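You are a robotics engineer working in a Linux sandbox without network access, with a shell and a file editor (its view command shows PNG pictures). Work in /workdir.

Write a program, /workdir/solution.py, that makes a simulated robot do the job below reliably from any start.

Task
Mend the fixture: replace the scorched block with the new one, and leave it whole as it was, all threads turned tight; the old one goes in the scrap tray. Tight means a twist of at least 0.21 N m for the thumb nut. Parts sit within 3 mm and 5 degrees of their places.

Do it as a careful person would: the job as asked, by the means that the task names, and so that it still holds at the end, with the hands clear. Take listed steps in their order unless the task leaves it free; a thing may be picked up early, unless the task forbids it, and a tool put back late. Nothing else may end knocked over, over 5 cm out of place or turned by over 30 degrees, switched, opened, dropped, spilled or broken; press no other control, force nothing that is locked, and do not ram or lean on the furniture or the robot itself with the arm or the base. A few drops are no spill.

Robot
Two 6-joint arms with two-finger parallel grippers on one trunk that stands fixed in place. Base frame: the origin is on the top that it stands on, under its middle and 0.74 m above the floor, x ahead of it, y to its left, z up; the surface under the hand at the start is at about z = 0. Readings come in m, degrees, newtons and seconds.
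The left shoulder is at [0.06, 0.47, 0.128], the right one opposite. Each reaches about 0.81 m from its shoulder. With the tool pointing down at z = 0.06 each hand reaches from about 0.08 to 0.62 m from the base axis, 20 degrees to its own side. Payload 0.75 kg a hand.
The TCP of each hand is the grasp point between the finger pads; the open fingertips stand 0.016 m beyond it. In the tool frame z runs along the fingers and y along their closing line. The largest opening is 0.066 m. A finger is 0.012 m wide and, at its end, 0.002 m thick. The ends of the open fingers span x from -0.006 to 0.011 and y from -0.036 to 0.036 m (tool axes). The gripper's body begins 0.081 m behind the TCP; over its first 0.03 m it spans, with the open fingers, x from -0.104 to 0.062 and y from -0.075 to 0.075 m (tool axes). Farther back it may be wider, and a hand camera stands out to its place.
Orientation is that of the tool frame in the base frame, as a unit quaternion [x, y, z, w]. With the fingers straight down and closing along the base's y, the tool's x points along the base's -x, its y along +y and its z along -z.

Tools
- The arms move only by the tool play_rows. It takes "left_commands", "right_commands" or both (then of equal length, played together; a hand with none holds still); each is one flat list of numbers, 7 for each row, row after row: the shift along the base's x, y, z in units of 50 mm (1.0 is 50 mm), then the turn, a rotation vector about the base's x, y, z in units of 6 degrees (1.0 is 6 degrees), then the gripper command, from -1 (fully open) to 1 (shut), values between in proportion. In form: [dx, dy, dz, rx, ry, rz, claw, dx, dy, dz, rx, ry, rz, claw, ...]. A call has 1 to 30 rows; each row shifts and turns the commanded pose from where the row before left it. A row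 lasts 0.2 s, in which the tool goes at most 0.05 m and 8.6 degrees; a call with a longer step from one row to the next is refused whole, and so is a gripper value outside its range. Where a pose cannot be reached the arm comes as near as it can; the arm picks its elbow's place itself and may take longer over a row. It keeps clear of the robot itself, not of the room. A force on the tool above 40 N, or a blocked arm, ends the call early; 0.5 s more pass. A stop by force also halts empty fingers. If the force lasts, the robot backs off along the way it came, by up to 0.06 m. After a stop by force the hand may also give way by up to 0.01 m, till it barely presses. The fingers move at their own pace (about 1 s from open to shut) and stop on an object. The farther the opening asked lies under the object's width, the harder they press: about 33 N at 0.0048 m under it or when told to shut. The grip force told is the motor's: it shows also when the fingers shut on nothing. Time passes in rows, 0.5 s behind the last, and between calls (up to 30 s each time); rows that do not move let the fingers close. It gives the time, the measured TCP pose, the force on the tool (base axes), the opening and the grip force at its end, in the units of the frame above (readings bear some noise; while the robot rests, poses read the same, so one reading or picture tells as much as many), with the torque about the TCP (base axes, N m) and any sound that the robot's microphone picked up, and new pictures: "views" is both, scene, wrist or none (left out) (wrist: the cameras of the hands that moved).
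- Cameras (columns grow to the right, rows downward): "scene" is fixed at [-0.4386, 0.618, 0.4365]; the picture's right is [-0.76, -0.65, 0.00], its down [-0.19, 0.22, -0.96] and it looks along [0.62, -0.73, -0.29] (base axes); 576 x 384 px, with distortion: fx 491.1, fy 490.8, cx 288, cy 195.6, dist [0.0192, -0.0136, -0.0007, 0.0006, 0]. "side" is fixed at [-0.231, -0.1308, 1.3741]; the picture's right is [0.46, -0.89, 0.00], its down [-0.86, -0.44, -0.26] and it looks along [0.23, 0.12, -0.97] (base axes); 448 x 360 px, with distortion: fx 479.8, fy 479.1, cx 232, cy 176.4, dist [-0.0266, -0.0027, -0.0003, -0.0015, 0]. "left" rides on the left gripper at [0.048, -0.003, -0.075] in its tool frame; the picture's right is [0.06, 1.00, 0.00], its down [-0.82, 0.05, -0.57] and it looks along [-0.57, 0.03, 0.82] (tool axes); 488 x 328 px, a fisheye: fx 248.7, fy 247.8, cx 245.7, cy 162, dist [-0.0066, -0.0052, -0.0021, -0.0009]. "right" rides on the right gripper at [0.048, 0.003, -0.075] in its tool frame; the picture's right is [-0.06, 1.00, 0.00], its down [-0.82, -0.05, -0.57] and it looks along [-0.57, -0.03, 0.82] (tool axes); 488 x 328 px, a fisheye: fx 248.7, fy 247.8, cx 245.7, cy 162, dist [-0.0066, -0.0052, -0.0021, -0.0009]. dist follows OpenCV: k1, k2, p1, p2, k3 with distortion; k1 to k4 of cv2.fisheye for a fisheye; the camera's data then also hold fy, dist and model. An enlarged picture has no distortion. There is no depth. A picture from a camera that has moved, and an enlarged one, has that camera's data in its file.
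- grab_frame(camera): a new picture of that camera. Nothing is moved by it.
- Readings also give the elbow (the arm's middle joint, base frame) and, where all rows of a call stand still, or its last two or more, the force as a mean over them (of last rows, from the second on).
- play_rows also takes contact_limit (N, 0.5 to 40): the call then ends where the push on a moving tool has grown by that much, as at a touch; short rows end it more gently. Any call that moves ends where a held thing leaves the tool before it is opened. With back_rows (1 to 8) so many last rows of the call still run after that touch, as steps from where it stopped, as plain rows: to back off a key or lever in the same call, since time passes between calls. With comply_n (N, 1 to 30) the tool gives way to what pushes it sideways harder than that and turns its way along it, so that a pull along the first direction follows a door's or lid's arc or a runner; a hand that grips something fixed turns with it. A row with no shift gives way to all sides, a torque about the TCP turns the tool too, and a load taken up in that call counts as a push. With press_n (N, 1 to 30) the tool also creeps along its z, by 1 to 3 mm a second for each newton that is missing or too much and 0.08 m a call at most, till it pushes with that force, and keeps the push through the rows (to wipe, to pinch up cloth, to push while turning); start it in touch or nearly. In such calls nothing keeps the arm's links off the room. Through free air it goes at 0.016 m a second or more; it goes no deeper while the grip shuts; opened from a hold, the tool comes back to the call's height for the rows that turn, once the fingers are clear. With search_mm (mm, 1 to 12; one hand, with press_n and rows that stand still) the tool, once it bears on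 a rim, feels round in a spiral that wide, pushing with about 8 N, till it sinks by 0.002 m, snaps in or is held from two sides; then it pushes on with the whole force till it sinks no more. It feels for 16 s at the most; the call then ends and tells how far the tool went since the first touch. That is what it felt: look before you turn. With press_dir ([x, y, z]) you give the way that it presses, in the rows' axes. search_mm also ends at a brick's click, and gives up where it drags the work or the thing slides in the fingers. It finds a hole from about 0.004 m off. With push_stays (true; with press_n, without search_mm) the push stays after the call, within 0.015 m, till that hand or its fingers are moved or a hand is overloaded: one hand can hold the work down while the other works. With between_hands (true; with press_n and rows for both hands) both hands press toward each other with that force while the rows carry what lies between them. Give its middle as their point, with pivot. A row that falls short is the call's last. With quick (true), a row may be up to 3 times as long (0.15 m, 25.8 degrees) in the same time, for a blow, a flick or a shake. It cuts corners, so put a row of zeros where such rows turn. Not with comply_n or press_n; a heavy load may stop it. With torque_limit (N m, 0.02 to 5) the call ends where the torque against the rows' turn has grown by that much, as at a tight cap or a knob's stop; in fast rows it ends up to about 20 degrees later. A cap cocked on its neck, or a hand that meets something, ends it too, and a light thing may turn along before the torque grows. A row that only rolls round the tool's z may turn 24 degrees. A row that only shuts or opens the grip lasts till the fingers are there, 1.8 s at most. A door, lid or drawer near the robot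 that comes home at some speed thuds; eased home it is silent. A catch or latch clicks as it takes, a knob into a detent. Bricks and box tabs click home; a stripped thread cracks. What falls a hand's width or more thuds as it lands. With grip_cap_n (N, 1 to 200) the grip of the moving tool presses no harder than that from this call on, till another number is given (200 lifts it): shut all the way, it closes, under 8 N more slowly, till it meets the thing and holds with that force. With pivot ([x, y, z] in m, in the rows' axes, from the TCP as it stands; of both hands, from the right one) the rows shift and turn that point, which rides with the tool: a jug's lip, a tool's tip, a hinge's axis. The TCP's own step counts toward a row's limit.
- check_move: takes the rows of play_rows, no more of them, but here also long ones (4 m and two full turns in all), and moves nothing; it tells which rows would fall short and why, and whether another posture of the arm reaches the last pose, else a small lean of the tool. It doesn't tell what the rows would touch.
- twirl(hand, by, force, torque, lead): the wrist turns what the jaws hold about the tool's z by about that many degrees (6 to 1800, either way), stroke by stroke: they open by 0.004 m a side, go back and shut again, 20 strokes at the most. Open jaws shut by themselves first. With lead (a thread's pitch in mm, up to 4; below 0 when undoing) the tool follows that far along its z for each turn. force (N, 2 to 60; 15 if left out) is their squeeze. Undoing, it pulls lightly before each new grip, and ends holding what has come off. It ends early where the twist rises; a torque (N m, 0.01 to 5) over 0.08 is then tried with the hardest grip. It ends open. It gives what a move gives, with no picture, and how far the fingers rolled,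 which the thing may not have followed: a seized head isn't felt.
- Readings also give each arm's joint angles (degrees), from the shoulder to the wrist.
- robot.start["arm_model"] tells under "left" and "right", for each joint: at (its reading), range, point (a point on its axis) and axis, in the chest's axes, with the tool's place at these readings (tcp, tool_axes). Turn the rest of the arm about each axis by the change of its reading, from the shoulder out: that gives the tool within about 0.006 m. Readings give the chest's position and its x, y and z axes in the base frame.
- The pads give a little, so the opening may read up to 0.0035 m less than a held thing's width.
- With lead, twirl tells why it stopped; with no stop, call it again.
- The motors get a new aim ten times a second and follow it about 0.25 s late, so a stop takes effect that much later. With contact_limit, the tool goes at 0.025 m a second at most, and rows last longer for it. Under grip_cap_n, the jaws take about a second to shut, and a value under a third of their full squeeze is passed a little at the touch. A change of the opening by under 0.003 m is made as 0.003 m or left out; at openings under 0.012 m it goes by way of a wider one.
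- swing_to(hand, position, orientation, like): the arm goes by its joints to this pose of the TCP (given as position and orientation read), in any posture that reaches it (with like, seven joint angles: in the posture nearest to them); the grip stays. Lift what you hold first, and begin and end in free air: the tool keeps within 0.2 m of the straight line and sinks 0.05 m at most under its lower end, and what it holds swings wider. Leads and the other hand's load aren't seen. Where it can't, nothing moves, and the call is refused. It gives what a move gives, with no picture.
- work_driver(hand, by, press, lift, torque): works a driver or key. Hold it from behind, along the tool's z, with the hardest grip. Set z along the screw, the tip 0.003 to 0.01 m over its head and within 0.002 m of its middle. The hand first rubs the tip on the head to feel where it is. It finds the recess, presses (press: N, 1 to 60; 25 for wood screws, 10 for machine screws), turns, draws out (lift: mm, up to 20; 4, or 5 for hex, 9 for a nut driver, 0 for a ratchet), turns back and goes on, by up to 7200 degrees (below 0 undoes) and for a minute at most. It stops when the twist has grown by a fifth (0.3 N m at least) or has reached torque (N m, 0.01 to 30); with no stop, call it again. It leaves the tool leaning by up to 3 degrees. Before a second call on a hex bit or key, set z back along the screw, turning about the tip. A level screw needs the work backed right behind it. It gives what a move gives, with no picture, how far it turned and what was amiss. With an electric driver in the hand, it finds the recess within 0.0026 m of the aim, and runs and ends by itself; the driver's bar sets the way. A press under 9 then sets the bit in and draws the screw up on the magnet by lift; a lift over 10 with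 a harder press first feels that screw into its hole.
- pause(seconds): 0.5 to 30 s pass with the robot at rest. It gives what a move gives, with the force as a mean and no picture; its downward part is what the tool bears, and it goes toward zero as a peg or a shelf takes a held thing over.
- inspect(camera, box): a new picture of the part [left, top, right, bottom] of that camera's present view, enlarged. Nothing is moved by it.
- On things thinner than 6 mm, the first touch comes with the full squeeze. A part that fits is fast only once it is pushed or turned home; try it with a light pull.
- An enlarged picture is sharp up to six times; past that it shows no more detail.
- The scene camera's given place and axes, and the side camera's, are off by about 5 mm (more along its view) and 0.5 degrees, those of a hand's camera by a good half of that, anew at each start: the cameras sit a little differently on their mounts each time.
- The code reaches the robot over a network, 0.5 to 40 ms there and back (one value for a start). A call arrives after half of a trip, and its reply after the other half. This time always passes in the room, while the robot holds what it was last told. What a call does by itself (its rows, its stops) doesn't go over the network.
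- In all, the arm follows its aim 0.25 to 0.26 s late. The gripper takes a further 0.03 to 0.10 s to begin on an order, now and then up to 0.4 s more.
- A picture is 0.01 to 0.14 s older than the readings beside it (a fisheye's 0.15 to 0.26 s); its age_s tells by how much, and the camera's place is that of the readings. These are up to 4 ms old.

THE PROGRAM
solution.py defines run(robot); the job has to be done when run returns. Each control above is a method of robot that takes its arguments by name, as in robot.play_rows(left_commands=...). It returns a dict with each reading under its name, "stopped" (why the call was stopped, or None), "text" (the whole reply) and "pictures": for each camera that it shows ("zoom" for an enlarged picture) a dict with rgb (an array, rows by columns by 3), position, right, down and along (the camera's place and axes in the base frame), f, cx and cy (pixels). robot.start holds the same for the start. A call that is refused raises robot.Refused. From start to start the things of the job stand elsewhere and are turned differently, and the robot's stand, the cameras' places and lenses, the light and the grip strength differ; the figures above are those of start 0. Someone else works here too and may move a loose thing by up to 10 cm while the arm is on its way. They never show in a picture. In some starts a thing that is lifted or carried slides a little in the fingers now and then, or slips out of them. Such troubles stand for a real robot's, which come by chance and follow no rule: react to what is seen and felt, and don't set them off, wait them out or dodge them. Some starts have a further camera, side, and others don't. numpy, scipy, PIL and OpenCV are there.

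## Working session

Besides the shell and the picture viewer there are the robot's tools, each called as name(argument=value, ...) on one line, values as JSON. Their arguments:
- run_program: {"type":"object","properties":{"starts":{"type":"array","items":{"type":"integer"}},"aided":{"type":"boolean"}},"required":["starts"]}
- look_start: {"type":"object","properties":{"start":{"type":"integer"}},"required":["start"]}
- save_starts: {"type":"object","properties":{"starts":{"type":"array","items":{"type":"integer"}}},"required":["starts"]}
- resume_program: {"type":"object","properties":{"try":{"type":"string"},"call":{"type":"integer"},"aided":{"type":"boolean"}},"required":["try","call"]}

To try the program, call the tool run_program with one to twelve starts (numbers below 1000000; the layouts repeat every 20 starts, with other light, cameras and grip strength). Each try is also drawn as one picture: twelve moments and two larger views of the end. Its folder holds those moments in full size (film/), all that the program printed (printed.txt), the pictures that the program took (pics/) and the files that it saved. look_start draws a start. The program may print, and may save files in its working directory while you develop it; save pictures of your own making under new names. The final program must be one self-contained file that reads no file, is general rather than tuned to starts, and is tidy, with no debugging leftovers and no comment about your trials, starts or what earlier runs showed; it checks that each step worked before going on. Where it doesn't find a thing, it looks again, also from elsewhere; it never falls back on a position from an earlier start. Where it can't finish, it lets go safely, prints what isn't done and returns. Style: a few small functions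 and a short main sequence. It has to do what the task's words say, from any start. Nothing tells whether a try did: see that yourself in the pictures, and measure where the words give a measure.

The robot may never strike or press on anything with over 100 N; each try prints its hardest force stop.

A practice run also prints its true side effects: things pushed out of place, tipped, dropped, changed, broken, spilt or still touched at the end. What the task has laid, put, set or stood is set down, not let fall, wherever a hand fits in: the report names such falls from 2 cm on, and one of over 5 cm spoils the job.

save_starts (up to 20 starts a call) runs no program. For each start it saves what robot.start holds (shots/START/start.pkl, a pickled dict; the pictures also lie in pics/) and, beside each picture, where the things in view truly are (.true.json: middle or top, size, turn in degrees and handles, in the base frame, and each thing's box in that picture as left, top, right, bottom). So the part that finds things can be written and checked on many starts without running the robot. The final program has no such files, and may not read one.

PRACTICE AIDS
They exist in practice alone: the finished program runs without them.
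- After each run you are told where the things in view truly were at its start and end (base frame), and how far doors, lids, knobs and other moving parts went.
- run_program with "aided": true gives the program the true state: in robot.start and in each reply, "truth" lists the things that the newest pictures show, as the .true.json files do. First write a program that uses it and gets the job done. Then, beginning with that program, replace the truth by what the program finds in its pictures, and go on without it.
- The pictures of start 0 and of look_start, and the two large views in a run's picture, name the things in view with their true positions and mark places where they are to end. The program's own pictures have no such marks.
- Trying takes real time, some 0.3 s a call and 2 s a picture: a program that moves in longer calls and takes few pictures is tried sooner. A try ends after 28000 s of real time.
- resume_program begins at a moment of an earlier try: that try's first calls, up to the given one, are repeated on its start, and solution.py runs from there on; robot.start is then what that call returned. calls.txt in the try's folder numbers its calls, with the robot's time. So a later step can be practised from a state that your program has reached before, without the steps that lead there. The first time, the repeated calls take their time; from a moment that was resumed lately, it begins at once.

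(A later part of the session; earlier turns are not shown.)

```bash
cd /workdir; cat p/c_vis.py
```

```text
# ---------------------------------------------------------------- seeing

class View:
    """A picture without distortion, the pose T of the camera that took it, and the fingers in it."""

    def __init__(self, picture, T, gain, fingers):
        self.image, self.fingers = (picture["rgb"] * gain).astype("f4"), fingers
        self.f, self.centre, self.T = picture["f"], np.array([picture["cx"], picture["cy"]]) - .5, T

    def project(self, points):
        p = (points - self.T[:3, 3]) @ self.T[:3, :3]
        return self.centre + self.f * p[..., :2] / np.maximum(p[..., 2:], MM)

    def rays(self, uv):
        return unit(np.c_[(uv - self.centre) / self.f, np.ones(len(uv))]) @ self.T[:3, :3].T

    def shows(self, uv):
        return ((uv > 3) & (uv < np.array(self.image.shape[1::-1]) - 4)).all(-1)


def sample(image, uv, border=cv2.BORDER_REPLICATE):
    return cv2.remap(image, uv.astype("f4"), None, cv2.INTER_LINEAR, borderMode=border)


def cast(scene, eye, rays):
    """How far each ray goes into the model, and the colour that it meets."""
    depth, colour = np.full(len(rays), FAR), np.tile(np.array(TABLE, float), (len(rays), 1))
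    for solids, T in scene:
        origin, ways = carry(inv(T), eye), rays @ T[:3, :3]
        for solid in solids:
            middle, normals = solid.middle - origin, solid.planes[:, :3]
            k = np.flatnonzero((ways @ middle) ** 2 > middle @ middle - solid.radius ** 2)
            if not len(k):
                continue
            slope = ways[k] @ normals.T + 1e-12
            t = -(normals @ origin + solid.planes[:, 3]) / slope
            enter, leave = np.where(slope < 0, t, -FAR), np.where(slope > 0, t, FAR).min(1)
            face, near = enter.argmax(1), enter.max(1)
            hit = (near > 0) & (near < leave) & (near < depth[k])
            depth[k[hit]] = near[hit]
            colour[k[hit]] = np.outer(.72 + .28 * normals[face[hit]] @ T[2, :3], solid.colour)
    return depth, colour


class Room:
    """A map of how high things stand on the table, and of the room between them at each height."""
    CELL, CORNER, SHAPE = 2 * MM, np.array([-.36, -.66, 0]), (540, 660, 150)

    def __init__(self, scene):
        xs, ys, zs = (low + np.arange(n) * self.CELL for low, n in zip(self.CORNER, self.SHAPE))
        self.scene, eye = scene, np.array([.2, 0, FAR / 2])
        self.tops = np.maximum(eye[2] - cast(scene, eye, unit(grid(xs, ys) - eye))[0], 0).reshape(len(ys), -1).T
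        self.layers = np.empty(self.SHAPE, "u1")
        for k, z in enumerate(zs):
            self.layers[..., k] = cv2.distanceTransform((self.tops < z).astype("u1"), cv2.DIST_L2, 3).clip(0, 255)

    def cells(self, points):
        return np.clip(((points - self.CORNER) / self.CELL).round().astype(int), 0, np.subtract(self.SHAPE, 1))

    def beside(self, points, shifts=np.zeros(3)):
        """The least room beside these points, for each shift of them."""
        steps = self.layers.strides
        offsets = (shifts / self.CELL).round().astype(int) @ steps
        return self.layers.take(np.add.outer(offsets, self.cells(points) @ steps), mode="clip").min(-1) * self.CELL

    def below(self, points):
        """The least room below these points."""
        return (points[:, 2] - self.tops[tuple(self.cells(points).T[:2])]).min()


def outline(view, movers, others):
    """Points on the visible edges of the movers; for each, the way across the edge in the
    picture, the change of colour expected along that way, and whose edge it is."""
    marks = [np.concatenate([s.marks for s in solids]) @ T[:3, :3].T + np.outer([1, 0, 0, 0], T[:3, 3])
             for solids, T in movers]
    owner = np.repeat(np.arange(len(marks)), [len(m) for m in marks])
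    X, step, n1, n2 = np.concatenate(marks).transpose(1, 0, 2)
    eye, uv = view.T[:3, 3], view.project(X)
    front1, front2 = ((eye - X) * n1).sum(1) > 0, ((eye - X) * n2).sum(1) > 0
    along = view.project(X + step) - uv
    edge = ((front1 != front2) | front1 & ((n1 * n2).sum(1) < .6)) & view.shows(uv)
    k = np.flatnonzero(np.diff(np.cumsum(edge * norm(along, axis=1)) // 3, prepend=0))
    across = unit(along[k])[:, ::-1] * [1, -1]
    beside = np.vstack([uv[k] + d * across for d in (0, .1, -.1, 1.5, -1.5)])
    depth, colour = cast(movers + others, eye, view.rays(beside))
    c = colour.reshape(5, -1, 3)
    jump = c[1] - c[2]
    alone = norm(c[3] - c[1], axis=1) + norm(c[4] - c[2], axis=1) + 1 < .4 * norm(jump, axis=1)
    good = alone & (depth[:len(k)] > norm(X[k] - eye, axis=1) - .3 * MM)
    return X[k][good], across[good], jump[good], owner[k][good]


def edginess(change, jump):
    """How much a change of colour looks like the expected one. Shadows and shine may reverse the
    brightness, so the right hue counts alone, and so does any change between similar greys."""
    grey = jump.mean(-1, keepdims=True)
    hue = jump - grey
    doubt = 1 - np.abs(grey[..., 0]) / 90 - norm(hue, axis=-1) / 20
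    otherwise = np.where(doubt > 0, doubt * norm(change, axis=-1), (change * unit(hue)).sum(-1))
    return np.maximum((change * unit(grey + 3 * hue)).sum(-1), otherwise)


def find_edges(view, uv, across, jump, reach):
    """How many pixels from each point its edge really lies, and how much to trust that."""
    s = np.arange(-reach - 1, reach + 1.1, .5)
    lines = uv[:, None] + s[:, None] * across[:, None]
    profile = sum(sample(view.image, lines + k * across[:, None, ::-1] * [1, -1]) for k in (-1, 0, 1)) / 3
    g = edginess(profile[:, 3:] - profile[:, :-3], jump[:, None])
    s, before, here, after = s[1:-4] + .75, g[:, :-2], g[:, 1:-1], g[:, 2:]
    peak = (here > before) & (here >= after)
    k = (peak * np.minimum(here, 50) * np.exp(-.7 * (s / reach) ** 2)).argmax(1)
    a, b, c, found = (v[np.arange(len(k)), k] for v in (before, here, after, peak))
    found &= b > np.maximum(6, .08 * norm(jump, axis=1))
    return s[k] + .25 * np.clip((a - c) / (a - 2 * b + c - 1e-6), -1, 1), found * np.minimum(b / 30, 1)


def flow(view, points, pivot):
    """How the points move in the picture under each of the six small motions about the pivot."""
    moved = [view.project(carry(nudge(d * 1e-5, pivot), points)) for d in np.eye(6)]
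    return (np.stack(moved, -1) - view.project(points)[..., None]) / 1e-5


def rough_fit(view, edges, pivot, sigma):
    """Search by ever narrower random draws for the motion that lays the edges on the picture."""
    rng = np.random.default_rng(0)
    some = rng.permutation(len(edges[0]))[:250]
    X, across, jump, _ = (v[some] for v in edges)
    uv, J, d, cov = view.project(X), flow(view, X, pivot), np.zeros(6), np.diag(1.5 * sigma ** 2)
    for _ in range(9):
        blur = np.sqrt(np.einsum("nik,kl,nil->", J, cov, J) / max(len(X), 1))
        if blur < 1.5:
            break
        w = np.clip(blur / 4, 1.5, 6)
        draws = np.vstack([d, rng.multivariate_normal(d, cov, 600)])
        image, at = cv2.GaussianBlur(view.image, (0, 0), w / 2), uv + (J @ draws.T).transpose(2, 0, 1)
        change = sample(image, at + w * across) - sample(image, at - w * across)
        match = edginess(change, jump) / np.sqrt((change ** 2 + .16 * jump ** 2).sum(-1) + 400)
        best = draws[np.argsort(.004 * ((draws / sigma) ** 2).sum(1) - match.mean(1))[:20]]
        d, cov = best[:3].mean(0), .8 * np.cov(best.T) + .15 * cov
    return d


def fit(view, movers, others, pivot, sigma):
    """The motion that brings the movers to where the picture shows them, and the share of their
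    edges that then match. All but the first may also shift a little by themselves."""
    sigmas = np.concatenate([sigma] + [spread(.3, .15, 0, .2)] * (len(movers) - 1))
    d = np.zeros((len(movers), 6))
    d[0] = rough_fit(view, outline(view, movers, others), pivot, sigma)
    for reach in (5, 3, 2):
        moved = [(solids, nudge(d[0], pivot) @ nudge(d[i] * (i > 0), T[:3, 3]) @ T)
                 for i, (solids, T) in enumerate(movers)]
        X, across, jump, owner = outline(view, moved, others)
        if len(X) < 12:
            return np.eye(4), 0.
        pivots = [pivot + d[0, :3]] + [T[:3, 3] for _, T in moved[1:]]
        A = np.hstack([np.einsum("ni,nik,n->nk", across, flow(view, X, p), (owner == i) | (i == 0))
                       for i, p in enumerate(pivots)])
        offset, trust = find_edges(view, view.project(X), across, jump, reach)
        step = np.zeros(d.size)
        for tolerance in np.geomspace(reach, reach / 4, 5):
            W = A.T * trust / (1 + ((offset - A @ step) / tolerance) ** 2) ** 2
            step = solve(W @ A + np.diag(sigmas ** -2), W @ offset - d.ravel() / sigmas ** 2)
        d += step.reshape(-1, 6)
    view.__dict__.setdefault('last', []).append((view.project(X) + across * (A @ step)[:, None], offset - A @ step, trust))  #D
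    return nudge(d[0], pivot), np.mean((trust > 0) & (np.abs(offset - A @ step) < 1))


def tint(rgb):
    """Colours as brightness and hue, measured from the table's."""
    return np.log((rgb + 15) / np.add(TABLE, 15)) @ np.array([[.33, 2, 0], [.33, -2, -2], [.33, 0, 2]])


def likeness(view, tints, scene, aims, shifts):
    """How alike the picture and the model look round the aims, for each shift of the model."""
    eye = view.T[:3, 3]
    rays = unit(aims - eye)
    depth, colour = cast(scene, eye, rays)
    points = eye + rays * np.minimum(depth, np.abs(eye[2] / rays[:, 2]))[:, None]
    seen = sample(tints, view.project(points + shifts[:, None]), cv2.BORDER_CONSTANT)
    seen, wanted = (v - v.mean(-2, keepdims=True) for v in (seen, np.nan_to_num(tint(colour))))
    return 2 * (seen * wanted).sum((1, 2)) / ((seen ** 2).sum((1, 2)) + (wanted ** 2).sum() + 1e-6)


def misfit(difference):
    return np.log1p(((difference / [.15, .15, .15]) ** 2).sum(-1))


def novelty(view, scene):
    """The tints of the picture, and what is left of them when the scene is taken away."""
    n, near = len(view.image), np.ones((3, 3))
    rays = view.rays(grid(np.arange(2, n, 4), np.arange(2, n, 4))[:, :2])
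    model = tint(cast(scene, view.T[:3, 3], rays)[1])
    model[cast(view.fingers, view.T[:3, 3], rays)[0] < 1] = np.nan
    low, high = (s * cv2.resize(cv2.dilate(np.nan_to_num(s * model, nan=9).reshape(n // 4, -1, 3), near), (n, n))
                 for s in SIDES)
    tints = tint(cv2.GaussianBlur(view.image, (0, 0), 1))
    bare = ((np.abs(low) + np.abs(high)).sum(2) < .01) & (misfit(tints) < 2)
    tints -= cv2.blur(tints * bare[..., None], (120, 120)) / (cv2.blur(1. * bare, (120, 120))[..., None] + .02)
    return tints, tints - np.clip(tints, low, high)


def likely_spots(view, scene, part):
    """Up to three spots that have the part's colour and size, where the scene has not."""
    eye, (tints, rest) = view.T[:3, 3], novelty(view, scene)
    wanted = tint(part.solids[0].colour)
    unlike = np.min([misfit(tints - k * wanted) for k in (.6, .8, 1, 1.2)], 0)
    evidence = np.clip(misfit(rest) - unlike, 0, 1) / (1 + 4 * unlike ** 2 / (1 + misfit(wanted) ** 2))
    xs, ys = np.arange(-.18, .6, 2 * MM), np.arange(-.55, .55, 2 * MM)
    places = (grid(xs, ys) + part.middle).reshape(len(ys), -1, 3)
    plan = sample(evidence.astype("f4"), view.project(places), cv2.BORDER_CONSTANT)
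    steps = np.arange(-50, 51) * 2 * MM
    score = np.zeros_like(plan)
    for a in range(0, 180, 15):
        out = (np.abs(grid(steps, steps) @ yaw(a)) - part.size)[:, :2].max(1).reshape(101, -1)
        inner, border = out < 0, np.abs(out - .012) < .004
        score = np.maximum(score, cv2.filter2D(plan, -1, inner / inner.sum() - border / border.sum()))
    score *= norm((places - eye)[..., :2], axis=2) < .4
    for least in (.05, .15, .15):
        k = np.unravel_index(score.argmax(), score.shape)
        way = places[k] - eye
        note('   spot %.2f' % score[k], mm(places[k]))  #D
        if score[k] > least:
            yield eye + unit(way) * min(cast(scene, eye, unit(way)[None])[0][0] - part.middle[2], norm(way))
        score *= norm(places - places[k], axis=2) > 1.5 * part.size[1]


def likely_places(view, shape, size, turns, scene):
    """Up to five poses on the table at which the picture looks most like the shape."""
    tints = cv2.GaussianBlur(novelty(view, scene)[1].astype("f4").clip(-1.2, 1.2), (0, 0), 2.5)
    aims = np.random.default_rng(0).uniform([-1, -1, 0], 1, (250, 3)) * (1.2 * size + [.006, .006, 0])
    steps = np.linspace(-.04, .04, int(.24 / min(size[0], .03)), endpoint=False)
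    shifts, found = grid(steps, steps), []
    for cell in grid(np.arange(-.14, .6, .08), np.arange(-.48, .49, .08)):
        if view.shows(view.project(cell + shifts)).any() and norm((cell - view.T[:3, 3])[:2]) < .5:
            for R in turns:
                T = pose(cell, R)
                score = likeness(view, tints, [(s, T @ S) for s, S in shape], carry(T, aims), shifts)
                found.append((score.max(), pose(cell + shifts[score.argmax()], R)))
    places = []
    view.scores = []  #D
    for score, T in sorted(found, key=lambda item: -item[0]):
        if score > .2 and all(norm((T - P)[:3, 3]) > .6 * size[1] * abs(T[:, 0] @ P[:, 0]) ** 2 for P in places):
            if len(places) < 5: note('   cand', mm(T[:3, 3]), round(heading(T)), '%.2f' % score); view.scores.append(score)  #D
            places.append(T)
    return places[:5]


class Patch:
    """What a view shows round a place, beside what the known scene leads one to expect there."""

    def __init__(self, view, scene, middle, radius):
        steps = np.linspace(-radius, radius, 98)
        uv = view.project(middle + grid(steps, steps) @ view.T[:3, :3].T)
        self.eye, self.rays = view.T[:3, 3], view.rays(uv)
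        depth, colour = cast(view.fingers + scene, self.eye, self.rays)
        self.depth, self.known = depth * view.shows(uv), tint(colour)
        self.seen = tint(sample(cv2.GaussianBlur(view.image, (0, 0), .3 + .3 * norm(uv[1] - uv[0])), uv[None])[0])
        self.seen -= np.nanmedian(np.vstack([self.seen - self.known, [0, 0, 0]]), 0).clip(-.15, .15)

    def painted(self, things, every=1):
        depth, colour = cast(things, self.eye, self.rays[::every])
        return np.where((depth < self.depth[::every])[:, None], tint(colour), self.known[::every])

    def colour_gain(self, things):
        """How much better the colours agree with these things added. What is too dark may be in shadow."""
        without, added = (misfit(d - np.minimum(d, 0) * [.4, 0, 0])
                          for d in self.seen[::4] - [self.known[::4], self.painted(things, 4)])
        return np.nansum(without - added)

    def detail_gain(self, things):
        """How much better the fine pattern agrees with these things added, whatever its contrast."""
        layers = np.c_[self.seen, self.known, self.painted(things)].reshape(98, 98, 9)
        ripples = (cv2.GaussianBlur(layers, (3, 3), 1) - cv2.GaussianBlur(layers, (7, 7), 2.5)).reshape(-1, 3, 3) * [1, .5, .5]
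        seen, without, added = (ripples / np.hypot(norm(ripples, axis=2), .025)[..., None]).transpose(1, 2, 0)
        return np.nansum(((added - without) * seen).sum(0) - .2 * (norm(added, axis=0) - norm(without, axis=0)))


def explain(patch, part, guesses, sigma, rng):
    """Search at random, from the best of these guesses on, for the pose that best explains the patch."""
    def tried(T):
        return patch.colour_gain([(part.solids, T)]), T
    gain, T = max(map(tried, guesses), key=first)
    for scale in np.geomspace(1, .12, 200):
        step = rng.normal(0, sigma) * scale * (rng.random(6) < .6)
        gain, T = max((gain, T), tried(nudge(step, carry(T, part.middle)) @ T), key=first)
    return T


def identify(view, room, part, middle):
    """The pose of the part if it lies, anyhow, near that middle; otherwise None."""
    def judged(T, sigma):
        D, match = fit(view, [(part.solids, T)], view.fingers + room.scene, carry(T, part.middle), sigma)
        T = D @ T
        gain = patch.detail_gain([(part.solids, T)])
        afloat = max(room.below(carry(T, part.points)), -part.foot(T))
        askew = 6 < slant(T[2, 2]) % 90 < 84
        return gain * match * (1 - .1 * askew) / (1 + (afloat / .025) ** 2), T, match, gain

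    patch, rng, found = Patch(view, room.scene, middle, part.size[1] + .02), np.random.default_rng(0), []
    for lie in part.lies:
        guesses = [part.posed(rng.normal(middle, .005), yaw(a) @ lie) for a in range(0, 360, 6)]
        level = explain(patch, part, guesses, spread(9, 9, 0, 15), rng)
        found += [judged(level, spread(4, 6, .7, 6)),
                  judged(explain(patch, part, [level], spread(6, 6, 15, 10), rng), spread(3, 6, 5, 5))]
    best = max(found, key=first)[1]
    found += [judged(part.posed(carry(best, part.middle), best[:3, :3] @ turn(np.pi * axis)), spread(1, 2, 1, 1))
              for axis in np.eye(3)]
    _, T, match, gain = max(found, key=first)
    note(' identify', part.name, 'match %.2f gain %d' % (match, gain), mm(carry(T, part.middle)), 'tilt %d' % slant(T[2, 2]), 'from', mm(middle)); view.last = [(view.project(outline(view, [(part.solids, T)], view.fingers + room.scene)[0]), [0] * 9999, [1] * 9999)]  #D
    return T if match > .5 and gain > 150 else None
```

```bash
cd /workdir; cat p/d_arm.py
```

```text
# ---------------------------------------------------------------- moving

DOWN = np.diag([-1., 1, -1])
JOINTS = [0, 1, 3, 4, 5, 6]
STRETCHED = .1  # the least bend of the elbow, in radians
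ROW = np.repeat([.05, np.radians(6)], 3)
SHARP = spread(.4, .5, .15, .15)  # how well one look at the fixture places the hand
DRIFT = np.diag(np.r_[[1e-4] * 3, [7e-4] * 3, [1.5e-4] * 3] ** 2)
WIDE = .066  # the fingers' largest opening
LEAN = 42  # degrees that the hand can lean with its fingertips at the table
CLEAR = .158  # what is carried passes over everything with its foot at this height


class Arm:
    """One arm. The errors of its six joint readings and of its shoulder's place are learnt from
    the camera by a Kalman filter. Its commands make up for the sag and friction of its joints."""

    def __init__(self, robot, name):
        self.robot, self.name, self.side = robot, name, 1 if name == "left" else -1
        model, chest = robot.start["arm_model"][name], robot.start["chest position"]
        self.q0 = np.radians(model["at"])[JOINTS]
        self.points = np.array(model["point"])[JOINTS] + chest
        self.axes = unit(np.array(model["axis"])[JOINTS])
        self.limits = np.radians(model["range"])[JOINTS].T + [[.05], [-.05]]
        tool_axes = Rotation.from_matrix(np.transpose(model["tool_axes"])).as_matrix()
        self.T0 = pose(np.add(model["tcp"], chest), tool_axes)
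        self.errors, self.cov = np.zeros(9), np.diag(np.r_[[.02] * 3, [.04] * 3, .008, .008, .003] ** 2)
        self.claw = -1.
        self.read(robot.start)
        self.restart()

    def restart(self):
        """At the start and after a stop, the robot's command is the one that holds the arm as it is."""
        self.bias = np.zeros(6)
        self.command = self.aim(self.q, np.array([0, .25, .25, 0, 0, 0]))

    def forward(self, q):
        """The tool's pose at these joint angles, and its Jacobian."""
        T, points, axes = np.eye(4), [], []
        for point, axis, angle in zip(self.points, self.axes, q - self.q0):
            points.append(carry(T, point))
            axes.append(T[:3, :3] @ axis)
            T = T @ nudge(np.r_[0, 0, 0, axis * angle], point)
        T = T @ self.T0
        return T, np.c_[np.cross(axes, T[:3, 3] - np.array(points)), axes].T

    def inverse(self, goal, q):
        for _ in range(40):
            T, J = self.forward(q)
            step = solve(J.T @ J + 1e-5 * np.eye(6), J.T @ gap(T, goal))
            if q[2] == STRETCHED and step[2] < 0:
                step = solve(J.T @ J + np.diag([1e-5, 1e-5, 1e9, 1e-5, 1e-5, 1e-5]), J.T @ gap(T, goal))
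            q = q + step / max(1, norm(step) / .3)
            q[2] = max(q[2], STRETCHED)
            if norm(step) < 1e-5:
                break
        return q

    def read(self, reply):
        place, quaternion, angles, self.width, force, torque = (
            reply[f"{self.name}_{key}"] for key in
            ("position", "orientation", "joint angles", "gripper_width", "force", "torque"))
        reading = pose(place, Rotation.from_quat(quaternion).as_matrix())
        self.q = self.inverse(reading, np.radians(angles)[JOINTS])
        self.load, self.twist = force[2], torque[2]
        self.o = reply  #D

    def true_pose(self, q):
        """Where the tool truly is at these joint readings, as far as is known."""
        return pose(self.errors[6:]) @ self.forward(q + self.errors[:6])[0]

    @property
    def T(self):
        return self.true_pose(self.q)

    def distance(self, places):
        """How far the places are from the shoulder's axis."""
        return norm((places - self.points[0])[..., :2], axis=-1)

    def joints(self, goal, near):
        """The joint readings at which the tool is truly at the goal."""
        return self.inverse(pose(-self.errors[6:]) @ goal, near + self.errors[:6]) - self.errors[:6]

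    def doubt(self):
        """How the errors bear on the tool's pose, and the covariance that this gives it."""
        H = np.c_[self.forward(self.q + self.errors[:6])[1], np.eye(6, 3)]
        return H, H @ self.cov @ H.T

    def learn(self, seen, sigma):
        """Take in that the tool has been seen at this pose."""
        H, cov = self.doubt()
        gain = self.cov @ H.T @ inv(cov + np.diag(sigma ** 2))
        self.errors = self.errors + gain @ gap(self.T, seen)
        self.cov = self.cov - gain @ H @ self.cov + DRIFT

    def aim(self, q, effort=0):
        """The command that brings the joints to q; effort, from -1 to 1, is against friction."""
        reach = norm((self.forward(q)[0][:3, 3] - self.points[0])[:2])
        sag = np.radians([0, 2.9 * reach - .3, .43, 0, 0, 0])
        friction = np.radians([.15, 1.85 * reach, .38, .12, .2, .17])
        return self.forward(q + self.bias - sag + effort * friction)[0]

    def play(self, commands, rolling=False, **options):
        """Play one row for each commanded pose. Gives the reason if the robot stopped early."""
        rows = []
        for T in commands:
            row, self.command = gap(self.command, T) / ROW, T
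            n = int(max(norm(row[:3]), norm(row[3:]) / 1.4 * (not rolling))) + 1
            rows += [*(row / n).tolist(), self.claw] * n
        for k in range(0, len(rows), 7 * 30):
            try:
                reply = self.robot.play_rows(**{self.name + "_commands": rows[k:k + 7 * 30]}, **options)
            except self.robot.Refused as refusal:
                reply = dict(self.robot.pause(seconds=.5), stopped=str(refusal))
            self.read(reply)
            if reply["stopped"]:
                note('STOPPED', reply['stopped'], '|', extra(reply))  #D
                self.restart()
                return reply["stopped"]

    def line(self, start, goal, q, step):
        """The joint readings along the straight way between two poses."""
        way, path = gap(start, goal), [q]
        n = int(max(norm(way[:3]) / step, np.degrees(norm(way[3:])) / max(6, 200 * step))) + 1
        for i in range(1, n + 1):
            path.append(self.joints(nudge(way * i / n, start[:3, 3]) @ start, path[-1]))

    def reaches(self, *goals):
        """Whether the arm could go straight to each of these poses in turn."""
        start, q, command, rows = self.T, self.q, self.command, []
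        for goal in goals:
            path = self.line(start, goal, q, .08)[1:]
            start, q = goal, path[-1]
            if (path != path.clip(*self.limits)).any() or norm(gap(self.true_pose(q), goal)) > 2 * MM:
                return False
            rows += [*(gap(command, self.aim(q)) / ROW).tolist(), self.claw]
            command = self.aim(q)
        with suppress(self.robot.Refused):
            return "every row is in reach" in self.robot.check_move(**{self.name + "_commands": rows})["text"]

    def glide(self, goal, step=.03, learn=.2):
        """Go straight to the goal. Gives by how much the tool has missed it."""
        way = gap(self.T, goal)  #D
        path, effort, commands = self.line(self.T, goal, self.q, step), 0, []
        for last, q in zip(path, path[1:]):
            effort = np.clip(effort + np.degrees(q - last) / .2, -1, 1)
            commands.append(self.aim(q, effort))
        stopped = self.play(commands + commands[-1:])
        self.robot.log.append(('glide', dict(hand=self.name, goal=q, q=self.q, effort=effort, bias=self.bias.copy(), learn=learn, way=way), None))  #D
        note('   glide', mm(way[:3]), 'miss', mm((self.T - goal)[:3, 3]), 'z %.1f' % (self.T[2, 3] * 1e3), 'F', self.o[self.name + '_force'])  #D
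        if stopped or norm((self.T - goal)[:3, 3]) > .035:
            raise Mishap(stopped or f"the {self.name} arm has fallen short")
        self.bias += learn * np.clip(q - self.q, -.01, .01)
        return (self.T - goal)[:3, 3]

    def settle(self, goal, within=MM):
        for _ in range(5):
            if norm(self.glide(goal, .01) * [1, 1, .7]) < within:
                break
            if self.load > 18:
                raise Mishap(f"the {self.name} hand has met something")

    def lower(self, goal, beyond):
        """Feel the way down until something bears the hand, at most so far beyond the goal.
        Gives how far above the goal that is."""
        for z in np.arange(self.T[2, 3] - 3 * MM, goal[2, 3] - beyond, -2.5 * MM):
            self.glide(at_height(goal, z), learn=0)
            if self.load > 7:
                break
        return self.T[2, 3] - goal[2, 3]

    def pull(self, way):
        """Lift gently by that much. If something holds the hand back, return. Tells whether it came free."""
        start = self.T
        for z in np.linspace(0, way, 4)[1:]:
            self.glide(raised(start, z), learn=0)
            if self.load < -9:
                self.glide(start, learn=0)
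                return False
        return True

    def rest(self):
        self.read(self.robot.pause(seconds=.5))
        return self.twist

    def grip(self, opening, force=200):
        self.claw = float(np.clip(1 - 2 * opening / WIDE, -1, 1))
        self.play([self.command], grip_cap_n=force)

    def roll(self, to, rise=0.):
        """Turn the wrist to that angle, counted anticlockwise as seen from above."""
        q = self.joints(raised(self.T, rise), self.q)
        start = self.aim(q, np.clip(np.degrees(q - self.q) / .2, -1, 1))
        by = to - self.side * np.degrees(self.q[5])
        angles = np.linspace(0, -by, int(abs(by) / 23) + 2)
        return self.play([start @ pose(axes=yaw(a)) for a in angles], rolling=True)


class Hand(Arm):
    """An arm with its camera, and the part that it holds."""

    def __init__(self, robot, name, parts):
        super().__init__(robot, name)
        s = self.side
        self.parts, self.other, self.tried, self.gain = parts, None, [], 1
        self.held, self.grasp, self.span = None, None, 0
        self.facing = yaw(-90 * s) @ DOWN
        self.lookouts = [pose([x, s * y, z], yaw(-s * a) @ DOWN) for x, y, z, a in (
            (.17, .35, .3, 90), (.14, .25, .27, 70), (.23, .17, .26, 80), (.2, .05, .28, 90),
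            (-.05, .22, .27, 100), (.37, .26, .26, 80), (.36, .08, .26, 0), (.28, .1, .31, 0))]
        self.home, self.hub = self.lookouts[:2]
        along = unit(np.array([-.5738, .0347 * s, .8183]))
        down = unit(np.cross(along, [.0604 * s, .9982, 0]))
        self.mount = pose([.0475, -.0031 * s, -.0753], np.c_[np.cross(down, along), down, along])

    def over(self, T):
        """The same pose, but so high that the hand and what it holds pass over everything."""
        lowest = carry(T, hand_points(self.width))[:, 2].min()
        return raised(T, max(0, CLEAR - min(lowest, self.held.foot(T @ self.grasp) if self.held else 1)))

    def rise(self):
        if self.over(self.T)[2, 3] > self.T[2, 3] + .008:
            self.glide(self.over(self.T), .02)

    def retire(self):
        if norm((self.T - self.home)[:3, 3]) > .05:
            self.travel(self.home)

    def travel(self, goal):
        """Rise, then cross over to the goal, while the other hand keeps out of the way."""
        if goal is not self.home:
            self.other.retire()
        self.rise()
        if not self.reaches(goal) and self.reaches(self.hub, goal):
            self.glide(self.over(self.hub))
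        if norm(self.glide(goal)) > 7 * MM and self.reaches(goal):
            self.restart()

    def views(self, lookouts):
        """A view from each of these lookouts that the arm reaches."""
        for lookout in lookouts:
            self.other.retire()
            self.rise()
            if self.reaches(self.hub, lookout):
                self.travel(lookout)
                self.grip(WIDE)
                yield self.view()

    def choose(self, options):
        """Of these options, each a merit, a pose of the tool and more, the best one that the arm
        reaches and that has not been tried yet; or None."""
        self.other.retire()
        self.rise()
        patience = len(self.tried) + 60
        for option in sorted(options, key=first, reverse=True):
            goal = option[1]
            if len(self.tried) < patience and not any(norm((goal - T) * [1, 1, 1, 8]) < .13 for T in self.tried):
                self.tried.append(goal)
                if self.reaches(self.hub, self.over(backed(goal, .035)), goal):
                    note(' chosen', self.name, '%.3f' % option[0], mm(goal[:3, 3]), 'lean %d' % slant(-goal[2, 2]), 'heading %d' % heading(goal), 'refused', len(self.tried) + 59 - patience)  #D
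                    return option

    def view(self, window=(84, 0, 408, 200)):
        """A picture taken at rest: the camera lags behind the readings."""
        self.rest()
        picture = self.robot.inspect(camera=self.name, box=[int(v) for v in window])["pictures"]["zoom"]
        if self.held:
            self.held.T = self.T @ self.grasp
        fingers = [(FINGERS[s], self.T @ pose([0, s * self.width / 2, 0])) for s in SIDES]
        return View(picture, self.T @ self.mount, self.gain, fingers)

    def close_up(self, place, radius):
        """An enlarged view of what lies round that place."""
        lens, way = self.robot.start["pictures"][self.name], carry(inv(self.T @ self.mount), place)
        uv = [lens["cx"], lens["cy"]] + lens["f"] * np.arccos(unit(way)[2]) * unit(way[:2])
        half, corner = np.clip(lens["f"] * radius / norm(way), 50, 140), np.array(lens["rgb"].shape[1::-1])
        uv = uv.clip(0, corner)
        return self.view(np.r_[np.maximum(uv - half, 0), np.minimum(uv + half, corner)])

    def calibrate(self):
        """Learn the camera's colour cast from the table, and its place from the fingers."""
        self.glide(self.home)
        view = self.view((94, 30, 394, 320))
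        upper = view.image[:250].reshape(-1, 3)
        greyish = (upper[:, 0] < 1.35 * upper[:, 1]) & (upper[:, 1] > .6 * upper[:, 1].mean())
        self.gain = 168 / np.median(upper[greyish], 0)
        view.image *= self.gain
        D, match = fit(view, view.fingers, [], view.T[:3, 3], spread(3, 3, .25, .25))
        note('calibrate', self.name, self.gain, '%.2f' % match, mm((inv(self.T) @ inv(D) @ view.T - self.mount)[:3, 3])); show(self, view)  #D
        if match > .5:
            self.mount = inv(self.T) @ inv(D) @ view.T

    def measure(self, view, part, sigma):
        """The part's pose as the picture shows it, and how well it matches there."""
        others = view.fingers + bodies(self.parts, part)
        sigma = np.r_[sigma[:5], 1e-6] if part.round and abs(part.T[2, 2]) > .9 else sigma
        D, match = fit(view, bodies([part]), others, carry(part.T, part.size * [0, 0, 1]), sigma)
        note(' measure', part.name, '%.2f' % match, 'moved', mm(gap(part.T, D @ part.T)[:3]), np.degrees(gap(part.T, D @ part.T)[3:]).round(1), 'at', mm((D @ part.T)[:3, 3])); show(self, view)  #D
        return D @ part.T, match

    def look(self):
        """Take the hand's bearings from the fixture. Gives the view, placed by the fixture."""
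        for _ in range(4):
            view = self.check_grasp() if self.held else self.view()
            others = view.fingers + bodies(p for p in self.parts if not p.mounted)
            D, match = fit(view, bodies(p for p in self.parts if p.mounted), others, self.T[:3, 3],
                           SHARP + 2 * np.sqrt(np.diag(self.doubt()[1])))
            note(' look', self.name, '%.2f' % match, mm(gap(self.T, inv(D) @ self.T)[:3]), np.degrees(gap(self.T, inv(D) @ self.T)[3:]).round(1)); show(self, view, D)  #D
            if match > .55:
                view.T = inv(D) @ view.T
                self.learn(inv(D) @ self.T, SHARP)
                return view
            self.cov = 2 * self.cov + 12 * DRIFT
        raise Mishap("the fixture does not look as it should")

    def check_grasp(self):
        """See how the held part lies in the fingers. Gives the view."""
        view, part = self.view(), self.held
        for wider in (1, 3):
            T, match = self.measure(view, part, spread(2, 2, 3, 2) * wider)
            if match > .5 and self.feels():
                part.T, self.grasp = T, inv(self.T) @ T
                note('   grasp', mm(self.grasp[:3, 3]), np.degrees(self.grasp[:2, 2]).round(1), self.width)  #D
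                return view
        raise Mishap(f"the {part.name} is not in the fingers as it should be")

    def feels(self):
        """Whether the fingers are shut on something of the width expected."""
        return self.claw == 1 and .55 * self.span < self.width < self.span + 2.5 * MM

    def shut(self, part, span, force=200):
        self.span = span
        self.grip(0, force)
        if not self.feels():
            raise Mishap(f"the fingers have missed the {part.name}")

    def gripping(self, part, T):
        """The tool's pose for gripping the part from above. One whose seat is far off is held nearer to its end."""
        beyond = 0 if part.round else np.clip(self.distance(part.seat[:3, 3]) - .555, 0, .02)
        return T @ pose([0, self.side * beyond, part.hold], self.facing)

    def bringing(self, T):
        """The tool's pose that brings the held part to T."""
        return T @ inv(self.grasp)

    def let_go(self):
        if self.held:
            self.held.T = self.T @ self.grasp
        self.play([self.aim(self.q)])
        self.grip(self.width + .016)
        self.held = None
```

```bash
cd /workdir; cat p/e_job.py
```

```text
# ---------------------------------------------------------------- finding things

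def seek(hand, part, shape=None, lookouts=None, turns=range(-90, 90, 15), least=.65):
    """Search for a thing that stands upright, from each of the hand's lookouts in turn."""
    shape, scene = shape or [(part.solids, np.eye(4))], bodies(hand.parts, part)
    for view in hand.views(lookouts or hand.lookouts):
        for T in likely_places(view, shape, part.size, [yaw(a) for a in turns], scene):
            D, match = fit(view, [(s, T @ S) for s, S in shape], view.fingers + scene, T[:3, 3], spread(8, 8, 2.5, 6))
            patch = Patch(view, scene, carry(D @ T, part.middle), 1.3 * part.size[1] + .01)
            note(' spot', part.name, '%.2f' % match, mm((D @ T)[:3, 3]), round(heading(D @ T))); show(hand, view)  #D
            if match > least and patch.detail_gain([(s, D @ T @ S) for s, S in shape]) > 120:
                return D @ T
    raise Mishap(f"the {part.name} is not to be found")


def find_fixture(hands):
    """The fixture's pose, from where both hands see themselves to be next to it."""
    shape = [(SHAPES[name], pose([0, y * MM, z * MM])) for name, y, z in [("fixture", 0, 0)] + STACK]
    places = [seek(hand, Part("fixture"), shape) for hand in hands]
    seen = [inv(place) @ hand.T for place, hand in zip(places, hands)]
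    a, b = (seen[0] - seen[1])[:3, 3], (hands[0].T - hands[1].T)[:3, 3]
    R = turn([0, 0, np.arctan2(b[1], b[0]) - np.arctan2(a[1], a[0])])
    T = flat(pose(np.mean([hand.T[:3, 3] - R @ S[:3, 3] for hand, S in zip(hands, seen)], 0), R))
    for hand, S in zip(hands, seen):
        hand.learn(T @ S, spread(4, 4, .7, .7))
        note('fixture', mm(T[:3, 3]), heading(T), np.degrees(hand.errors[:6]))  #D
    return T


def sight(hand, part, doubt):
    """Look at a loose part where it is expected. Tells whether it is there."""
    T, match = hand.measure(hand.view(), part, spread(3, 2, .7, 2) * doubt)
    moved = gap(part.T, T)
    if match > .5 and abs(moved[2]) < .009 * doubt:
        part.T = part.posed(carry(T, part.middle), turn([0, 0, moved[5]]) @ part.T[:3, :3])
    else:
        part.lose()
    return part.T is not None


def hover(hand, room, place):
    """Bring the camera near that place, above it if possible. Tells whether the arm could."""
    options, body = [], hand_points(hand.width)
    for a, b, lean in product(range(-120, 121, 40), range(0, 360, 45), (0, 15, 30)):
        T = pose(place, yaw(b) @ pitch(lean) @ yaw(a - b) @ hand.facing) @ pose([.015, 0, -.18])
        if room.beside(carry(hand.over(T), body)) > .015:
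            options.append((-lean - abs(a) / 10, hand.over(T)))
    best = hand.choose(options)
    if best:
        hand.travel(best[1])
    return bool(best)


def examine(hand, part, room, place):
    """The part's pose if a close look shows it near that place; otherwise None."""
    view = hand.close_up(place, 2 * part.size[1])
    T = identify(view, room, part, place); show(hand, view); return T  #D
    return identify(view, room, part, place)


def sightings(hand, part, room):
    """Places where the lost part may be: where it was last, then what is seen from ever farther away."""
    if part.last is not None:
        yield part.last - [0, 0, max(0, room.below(part.last[None]) - part.middle[2])]
    for view in hand.views([hand.over(hand.T)] + hand.lookouts):
        show(hand, view)  #D
        found = [examine(hand, part, room, place) for place in likely_spots(view, room.scene, part)]
        yield from (carry(T, part.middle) for T in found if T is not None)


def search(hands, part):
    """Find a lost part, however it lies."""
    room = Room(bodies(hands[0].parts, part))
    for seeker in hands:
        seeker.rise()
        seeker.grip(WIDE)
        for place in sightings(seeker, part, room):
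            hand = min(hands, key=lambda h: h.distance(place) - .06 * (h is seeker))
            T = examine(hand, part, room, place) if hover(hand, room, place) else None
            if T is not None:
                part.T = examine(hand, part, room, carry(T, part.middle))
            if part.T is not None:
                return
    raise Mishap(f"the {part.name} is not to be found")


# ---------------------------------------------------------------- planning

def holds(part):
    """Where the fingers may shut on the part: a point, a turn of the usual closing line, the width there."""
    ends = [(part.middle + [0, s * .074, 0], np.eye(3), .035) for s in SIDES if part.long]
    return [(part.middle, np.eye(3), part.width)] + ends + [
        (part.middle, across, part.thickness) for across in (ON_SIDE, ON_SIDE.T)]


def righted(part, grasp):
    """The part's axes, as near to upright as a hand that holds it so can lean over the table.
    The bridge would not get from its side onto its feet, so that is laid on its back."""
    back = -grasp[2, :3]
    if part.name == "bridge" and abs(back[0]) > .7:
        return turn([0, np.radians(90 + LEAN) * -np.sign(back[0]), 0])
    axis = unit(np.cross(back, [0, 0, 1]) + .01 * grasp[1, :3])
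    return turn(axis * np.radians(max(0, slant(back[2]) - LEAN)))


def swung(part, tool, T):
    """The pose that the part takes when it is lifted. A long one that lies on its back
    and is held by one end is let swing down between the fingers."""
    if not (part.long and T[2, 2] < -.5 and norm((tool - T)[:2, 3]) > .05):
        return T
    tip = backed(tool, -.01)[:3, 3]
    return min((nudge(np.r_[0, 0, 0, s * SWING * tool[:3, 1]], tip) @ T for s in SIDES), key=part.foot)


def leaning_grip(point, axes, span, floor):
    """The tool's pose with its fingertips as far past that point as the floor allows."""
    corner = .008 * abs(axes[2, 0]) + (span / 2 + .006) * abs(axes[2, 1])
    depth = (point[2] - corner - floor - MM) / -axes[2, 2]
    return pose(point, axes) @ pose([-2.5 * MM, 0, np.clip(depth, 0, .012) - .016])


def ways_to_grip(hand, part, room):
    """Options for taking a loose part: merit, tool's pose, part's pose, width, opening and whether
    it is the proper grip from above. The others serve to move the part or to turn it upright."""
    floor, settles = part.foot(part.T), 15 if part.long or part.name == "sleeve" else 50
    for symmetry, (k, (point, across, span)), skew in product(part.symmetries, enumerate(holds(part)), range(-180, 180, 6)):
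        T = part.posed(carry(part.T, part.middle), part.T[:3, :3] @ symmetry)
        axes, proper = T[:3, :3] @ across @ pitch(skew) @ hand.facing, k == skew == 0
        lean = slant(-axes[2, 2])
        if lean > LEAN + 4:
            continue
        tool = hand.gripping(part, T) if proper else leaning_grip(carry(T, point), axes, span, floor)
        tilt = slant(righted(part, inv(tool) @ swung(part, tool, T))[2, 2])
        cost = (not proper) * (1.5 + max(0, tilt - settles) / 30) + lean / 100 + norm(axes - hand.facing) / 10 + 4 * abs(point[1])
        for spare in (.022, .009):
            opening = min(span + spare, WIDE)
            free = room.beside(carry(raised(tool, 3 * MM + max(0, -floor)), hand_points(opening)))
            if free > 0:
                yield 20 * spare - cost - 3 * MM / free, tool, T, span, opening, proper


def free_place(hand, part, grasp, taker):
    """A place on the table with room for the part and the hand, in easy reach of the hand that takes it next."""
    kept = [(p.solids, p.berth) for p in hand.parts if p.mounted and p.berth is not None]
    room = Room(bodies(hand.parts, hand.held) + kept)
    places = grid(np.arange(-.12, .34, .01), hand.side * np.arange(-.06, .4, .01))
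    cost = .03 * norm(places - part.seat[:3, 3], axis=1) + .15 * np.maximum(0, np.abs(places[:, 0] - .125) - .135)
    cost += .3 * np.maximum(0, .15 - norm(places, axis=1))
    cost += sum(.5 * np.maximum(0, np.abs(h.distance(places) - .36) - .15) for h in {hand, taker})
    options = []
    for a in range(-180, 180, 15):
        T = pose(axes=yaw(a) @ righted(part, grasp))
        T = raised(T, -part.foot(T))
        tool = T @ inv(grasp)
        shadow = carry(T, part.points[::2]) * [1, 1, 0] + [0, 0, 2 * MM]
        body = np.maximum(carry(tool, hand_points(part.width + .016)), [-1, -1, 2 * MM])
        free = np.minimum(room.beside(shadow, places) - .008, room.beside(body, places))
        merit = np.minimum(free, .03) - cost - .003 * norm(tool[:3, :3] - hand.facing)
        options += [(merit[k], pose(places[k]) @ tool, pose(places[k]) @ T)
                    for k in np.argsort(-merit)[:40] if free[k] > 3 * MM]
    best = hand.choose(options)
    if not best:
        raise Mishap(f"there is no room for the {part.name}")
    return best[2]


# ---------------------------------------------------------------- handling parts

def gate(hand, part):
    """Where a part comes to and leaves the fixture: over its seat, or a block beside the posts."""
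    aside = np.array([-.05, .014 * hand.side, 0]) * ("block" in part.name)
    return at_height(part.seat @ pose(aside), CLEAR)


def regrip(hand, nut, wrist):
    """Open the fingers, wind the wrist to that angle, centre it on the nut and shut them again."""
    hand.grip(nut.width + .013)
    hand.roll(wrist)
    hand.settle(pose(raised(nut.T, nut.hold)[:3, 3], yaw(heading(hand.T) + 180) @ DOWN), 1.5 * MM)
    hand.shut(nut, nut.width)


def unscrew(hand, nut):
    """Turn the nut back, stroke by stroke, until a light pull lifts it."""
    for _ in range(14):
        regrip(hand, nut, -SWEEP)
        hand.roll(SWEEP, LEAD)
        out = (nut.T - nut.seat)[2, 3] + LEAD
        nut.T = raised(nut.seat, min(out, THREAD))
        note('stroke', mm(out), hand.width, hand.twist, mm(hand.T[:3, 3] - nut.seat[:3, 3]))  #D
        if out > THREAD and hand.pull(.012):
            return
    raise Mishap("a nut does not come off")


def dismount(hand, part):
    """Take a part from its seat and lift it clear."""
    hand.travel(hand.gripping(part, gate(hand, part)))
    hand.grip(part.width + .008)
    hand.look()
    goal = hand.gripping(part, part.T)
    hand.glide(raised(goal, .022), .02)
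    hand.look()
    hand.settle(goal)
    if part.name == "nut":
        unscrew(hand, part)
    hand.shut(part, part.width)
    hand.held, hand.grasp, part.mounted = part, inv(hand.gripping(part, np.eye(4))), False
    if "block" in part.name:
        hand.glide(raised(hand.T, .018), .008)
        hand.glide(hand.bringing(gate(hand, part)), .015)
    else:
        hand.glide(at_height(hand.T, CLEAR + part.hold), .008)
    if part.name == "nut":
        hand.roll(-20 * hand.side)
    hand.check_grasp()


def pick_up(hand, part, goal, T, span, opening, proper):
    """Take a loose part in the way chosen, aiming afresh on the way down."""
    part.T, grasp = T, inv(goal) @ T
    hand.travel(hand.over(backed(goal, .035)))
    hand.grip(opening)
    for height, doubt in ((.055, 3), (0, 1)):
        hand.glide(raised(backed(part.T @ inv(grasp), .025), height), .02)
        if not sight(hand, part, doubt):
            raise Mishap(f"the {part.name} is not where it was")
    hand.settle(part.T @ inv(grasp), 1.2 * MM)
    hanging = swung(part, goal, T)
    hand.shut(part, span, 200 if hanging is T else SOFT)
    hand.held, hand.grasp = part, inv(goal) @ hanging
    hand.rise()
    if hanging is not T:
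        snap(hand, part)  #D
        hand.shut(part, span)
    if proper:
        hand.check_grasp()


def set_down(hand, part, place):
    """Lower the held part at that place until it touches, and let go. Tells whether it has stayed so."""
    goal = hand.bringing(place)
    hand.travel(hand.over(goal))
    hand.glide(raised(goal, .03), .02)
    hand.glide(raised(goal, .012), .01)
    hand.lower(goal, .014 + .16 * part.long * abs(place[2, 1]))
    hand.let_go()
    part.T = pose(at_height(part.T, place[2, 3])[:3, 3], place[:3, :3])
    hand.glide(backed(hand.T, .035), .012)
    return sight(hand, part, 1.5)


def fetch(hands, part):
    """Get the part, upright, into one of these hands, the first if possible. Gives that hand."""
    both_hands = [hands[0], hands[0].other]
    if part.mounted:
        dismount(hands[0], part)
        return hands[0]
    for _ in range(6):
        if part.T is None:
            search(both_hands, part)
        room = Room(bodies(hands[0].parts, part))
        for hand in both_hands:
            way = hand.distance(part.T[:3, 3]) < .66 and hand.choose(ways_to_grip(hand, part, room))
            if way:
                break
        else:
            raise Mishap(f"the {part.name} cannot be gripped where it lies")
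        pick_up(hand, part, *way[1:])
        if way[-1] and hand in hands:
            return hand
        set_down(hand, part, free_place(hand, part, hand.grasp, hand if hand in hands else hands[0]))
        part.lose()
    raise Mishap(f"the {part.name} does not come upright")


def feed(hand, part, rest):
    """Lower the held part over its posts or into its pocket. Where it catches,
    lift it a little and try again, each time a little farther to one side."""
    catch = part.entry
    for k in range(14):
        line = pose(yaw(137.5 * k)[0] * .6 * MM * max(k - 1, 0) ** .5) @ rest
        hand.glide(hand.bringing(at_height(line, catch + 9 * MM)), .015)
        hand.look()
        hand.settle(hand.bringing(at_height(line, catch + 2.5 * MM)), .8 * MM)
        note('  dab', k, mm((line - rest)[:3, 3]), 'from', mm(gap(at_height(line, catch), hand.T @ hand.grasp)[:3]), np.degrees(gap(line, hand.T @ hand.grasp)[3:]).round(1))  #D
        catch = rest[2, 3] + hand.lower(hand.bringing(line), 6 * MM)
        note('LOWERED', part.name, k, mm(catch - rest[2, 3]), mm(catch - part.entry))  #D
        if catch < rest[2, 3] + 2.5 * MM:
            return
    raise Mishap(f"the {part.name} does not go down to its seat")


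def seated(hand, part):
    """Look whether the part is on its seat; a nut may be anywhere along its thread."""
    slack = THREAD / 2 * (part.name == "nut")
    part.T, part.mounted = raised(part.seat, slack), False
    view = hand.look()
    T, match = hand.measure(view, part, spread(1, 1 + slack / MM, 1, 1))
    off, patch = gap(part.T, T), Patch(view, bodies(hand.parts, part), T[:3, 3], part.size[1] + .02)
    part.T = raised(part.T, off[2] * (slack > 0))
    part.mounted = (match > .42 and patch.colour_gain([(part.solids, T)]) > -150
                    and norm(off[:2]) < 2.6 * MM and abs(off[2]) < 2 * MM + slack and norm(off[3:]) < .07)
    note('SEATED', part.name, part.mounted, mm(gap(part.seat, T)[:3]), '%.2f' % match, round(patch.colour_gain([(part.solids, T)])))  #D
    if not part.mounted:
        part.lose()
    return part.mounted


def tighten(hand, nut):
    """Run the nut down in whole strokes, then in small steps until the wrist feels it tight."""
    checkpoint('tighten', hand, nut)  #D
    for _ in range(12):
        regrip(hand, nut, SWEEP)
        out = (nut.T - nut.seat)[2, 3] - LEAD
        nut.T = raised(nut.seat, max(out, 0))
        for angle in np.linspace(SWEEP, -SWEEP, 2 if out > 2 * MM else 22)[1:]:
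            hand.roll(angle, (raised(nut.T, nut.hold) - hand.T)[2, 3])
            note('stroke', mm(out), round(angle), hand.width, hand.twist, mm(hand.T[:3, 3] - nut.seat[:3, 3]), hand.load)  #D
            if hand.twist > TIGHT and hand.rest() > TIGHT:
                note('TIGHT', hand.twist)  #D
                hand.let_go()
                hand.glide(raised(hand.T, .025), .012)
                hand.roll(-20 * hand.side)
                if seated(hand, nut) and (nut.T - nut.seat)[2, 3] < 2.5 * MM:
                    return
                raise Mishap("a nut has jammed above its seat")
    raise Mishap("a nut does not get tight")


# ---------------------------------------------------------------- the steps of the job

def take_off(hands, part):
    hand = fetch(hands, part)
    if not set_down(hand, part, free_place(hand, part, hand.grasp, hand)):
        raise Mishap(f"the {part.name} has not stayed where it was put")


def scrap(hands, part):
    tray = next(p for p in hands[0].parts if p.name == "tray")
    tray.T = flat(seek(hands[0], tray))
    hand = fetch(hands, part)
    spots = [pose([x, y, 4 * MM], yaw(a)) for x in (0, -.01, .01) for y in (0, -.02, .02) for a in (-90, 90)]
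    best = hand.choose((-norm(S[:2, 3]) - abs(heading(tray.T @ S)) / 1e4, hand.bringing(tray.T @ S), S) for S in spots)
    if not best:
        raise Mishap("the tray is out of reach")
    hand.travel(hand.over(best[1]))
    if not sight(hand, tray, 2):
        raise Mishap("the tray is not where it was")
    if not set_down(hand, part, flat(tray.T) @ best[2]):
        raise Mishap(f"the {part.name} does not stand in the tray")


def put_on(hands, part):
    hand = fetch(hands, part)
    hand.travel(hand.bringing(gate(hand, part)))
    hand.look()
    feed(hand, part, raised(part.seat, THREAD * (part.name == "nut")))
    hand.let_go()
    hand.glide(raised(hand.T, .025), .012)
    if not seated(hand, part):
        raise Mishap(f"the {part.name} is not on its seat")
    if part.name == "nut":
        tighten(hand, part)


def free_hand(hand):
    """Set down whatever the hand still holds, and raise it clear."""
    part = hand.held
    if part and hand.feels():
        set_down(hand, part, free_place(hand, part, hand.grasp, hand))
    elif part or hand.claw == 1:
        hand.let_go()
    hand.rise()


def withdraw(hand):
    """Take the hand away empty. If no better place is found, what it holds is lowered where it is."""
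    with suppress(Mishap):
        free_hand(hand)
    with suppress(Mishap):
        if hand.held:
            hand.lower(at_height(hand.T, 0), 0)
    with suppress(Mishap):
        if hand.held:
            hand.let_go()
        hand.retire()


def recover(hands, part):
    """After a mishap, free the hands and see whether the part is on its seat or has to be searched for."""
    hand = hands[0]
    free_hand(hand.other)
    free_hand(hand)
    part.lose()
    if norm((part.last - part.seat[:3, 3])[:2]) < .03:
        hand.travel(hand.gripping(part, gate(hand, part)))
        hand.grip(WIDE)
        try:
            seated(hand, part)
        except Mishap:
            part.lose()


def able(hands, part):
    """The hands that reach the part's seat; first the one on its side of the fixture, or the nearer one."""
    stretch = {hand: hand.distance(hand.gripping(part, gate(hand, part))[:3, 3]) for hand in hands}
    aside = (part.seat - hands[0].parts[0].T)[1, 3] + .012
    return sorted((hand for hand in hands if stretch[hand] <= max(.53, min(stretch.values()))),
                  key=lambda hand: stretch[hand] - aside * hand.side)


def perform(step, hands, part):
    """Do one step of the job; begin it afresh after a mishap."""
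    hands[0].tried, hands[0].other.tried = [], []
    checkpoint(step.__name__, *hands, part)  #D
    for attempt in range(7):
        try:
            if attempt:
                recover(hands, part)
            return step(hands, part)
        except Mishap as trouble:
            print("Mishap:", trouble)
            note('MISHAP', trouble); checkpoint('mishap', hands[0], part); snap(hands[0], part)  #D
    raise Mishap(f"too many mishaps with the {part.name}")


# ---------------------------------------------------------------- the job

def survey(hands, parts):
    """Find the things of the job. Gives the old block, the new one and the parts that hold it down."""
    left, right = hands
    for hand in hands:
        hand.calibrate()
    place = find_fixture(hands)
    old, *stack = [Part(name, place @ pose([0, y * MM, z * MM]), True) for name, y, z in STACK]
    new, tray, leaflet, trunk = Part("new block", old.seat), Part("tray"), Part("leaflet"), Part("robot")
    parts += [Part("fixture", place, True), old, *stack, new, tray, leaflet, trunk]
    trunk.T = np.eye(4)
    new.T, tray.T = flat(seek(left, new)), flat(seek(right, tray))
    with suppress(Mishap):
        leaflet.T = flat(seek(left, leaflet, [(LEAFLET_FACE, np.eye(4))], left.lookouts[::-1], range(-24, 25, 8), .4))
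    return old, new, stack


def mend(hands, parts):
    left, right = hands
    old, new, stack = survey(hands, parts)
    for part in stack:
        if part.long:
            hand = able(hands, part)[0]
            part.berth = free_place(hand, part, inv(hand.gripping(part, np.eye(4))), hand)
    for part in reversed(stack):
        perform(take_off, able(hands, part), part)
    perform(scrap, [right], old)
    perform(put_on, [left] + [right] * (right in able(hands, new)), new)
    for part in stack:
        perform(put_on, able(hands, part), part)


def run(robot):
    parts = []
    hands = left, right = [Hand(robot, name, parts) for name in ("left", "right")]
    left.other, right.other = right, left
    STATE.update(hands=hands)  #D
    try:
        mend(hands, parts)
    except Mishap as trouble:
        print("Not done:", trouble)
        note('FAILED', trouble)  #D
    for hand in sorted(hands, key=lambda h: -norm(h.T - h.home)):
        withdraw(hand)
    snap(hands[0])  #D
```

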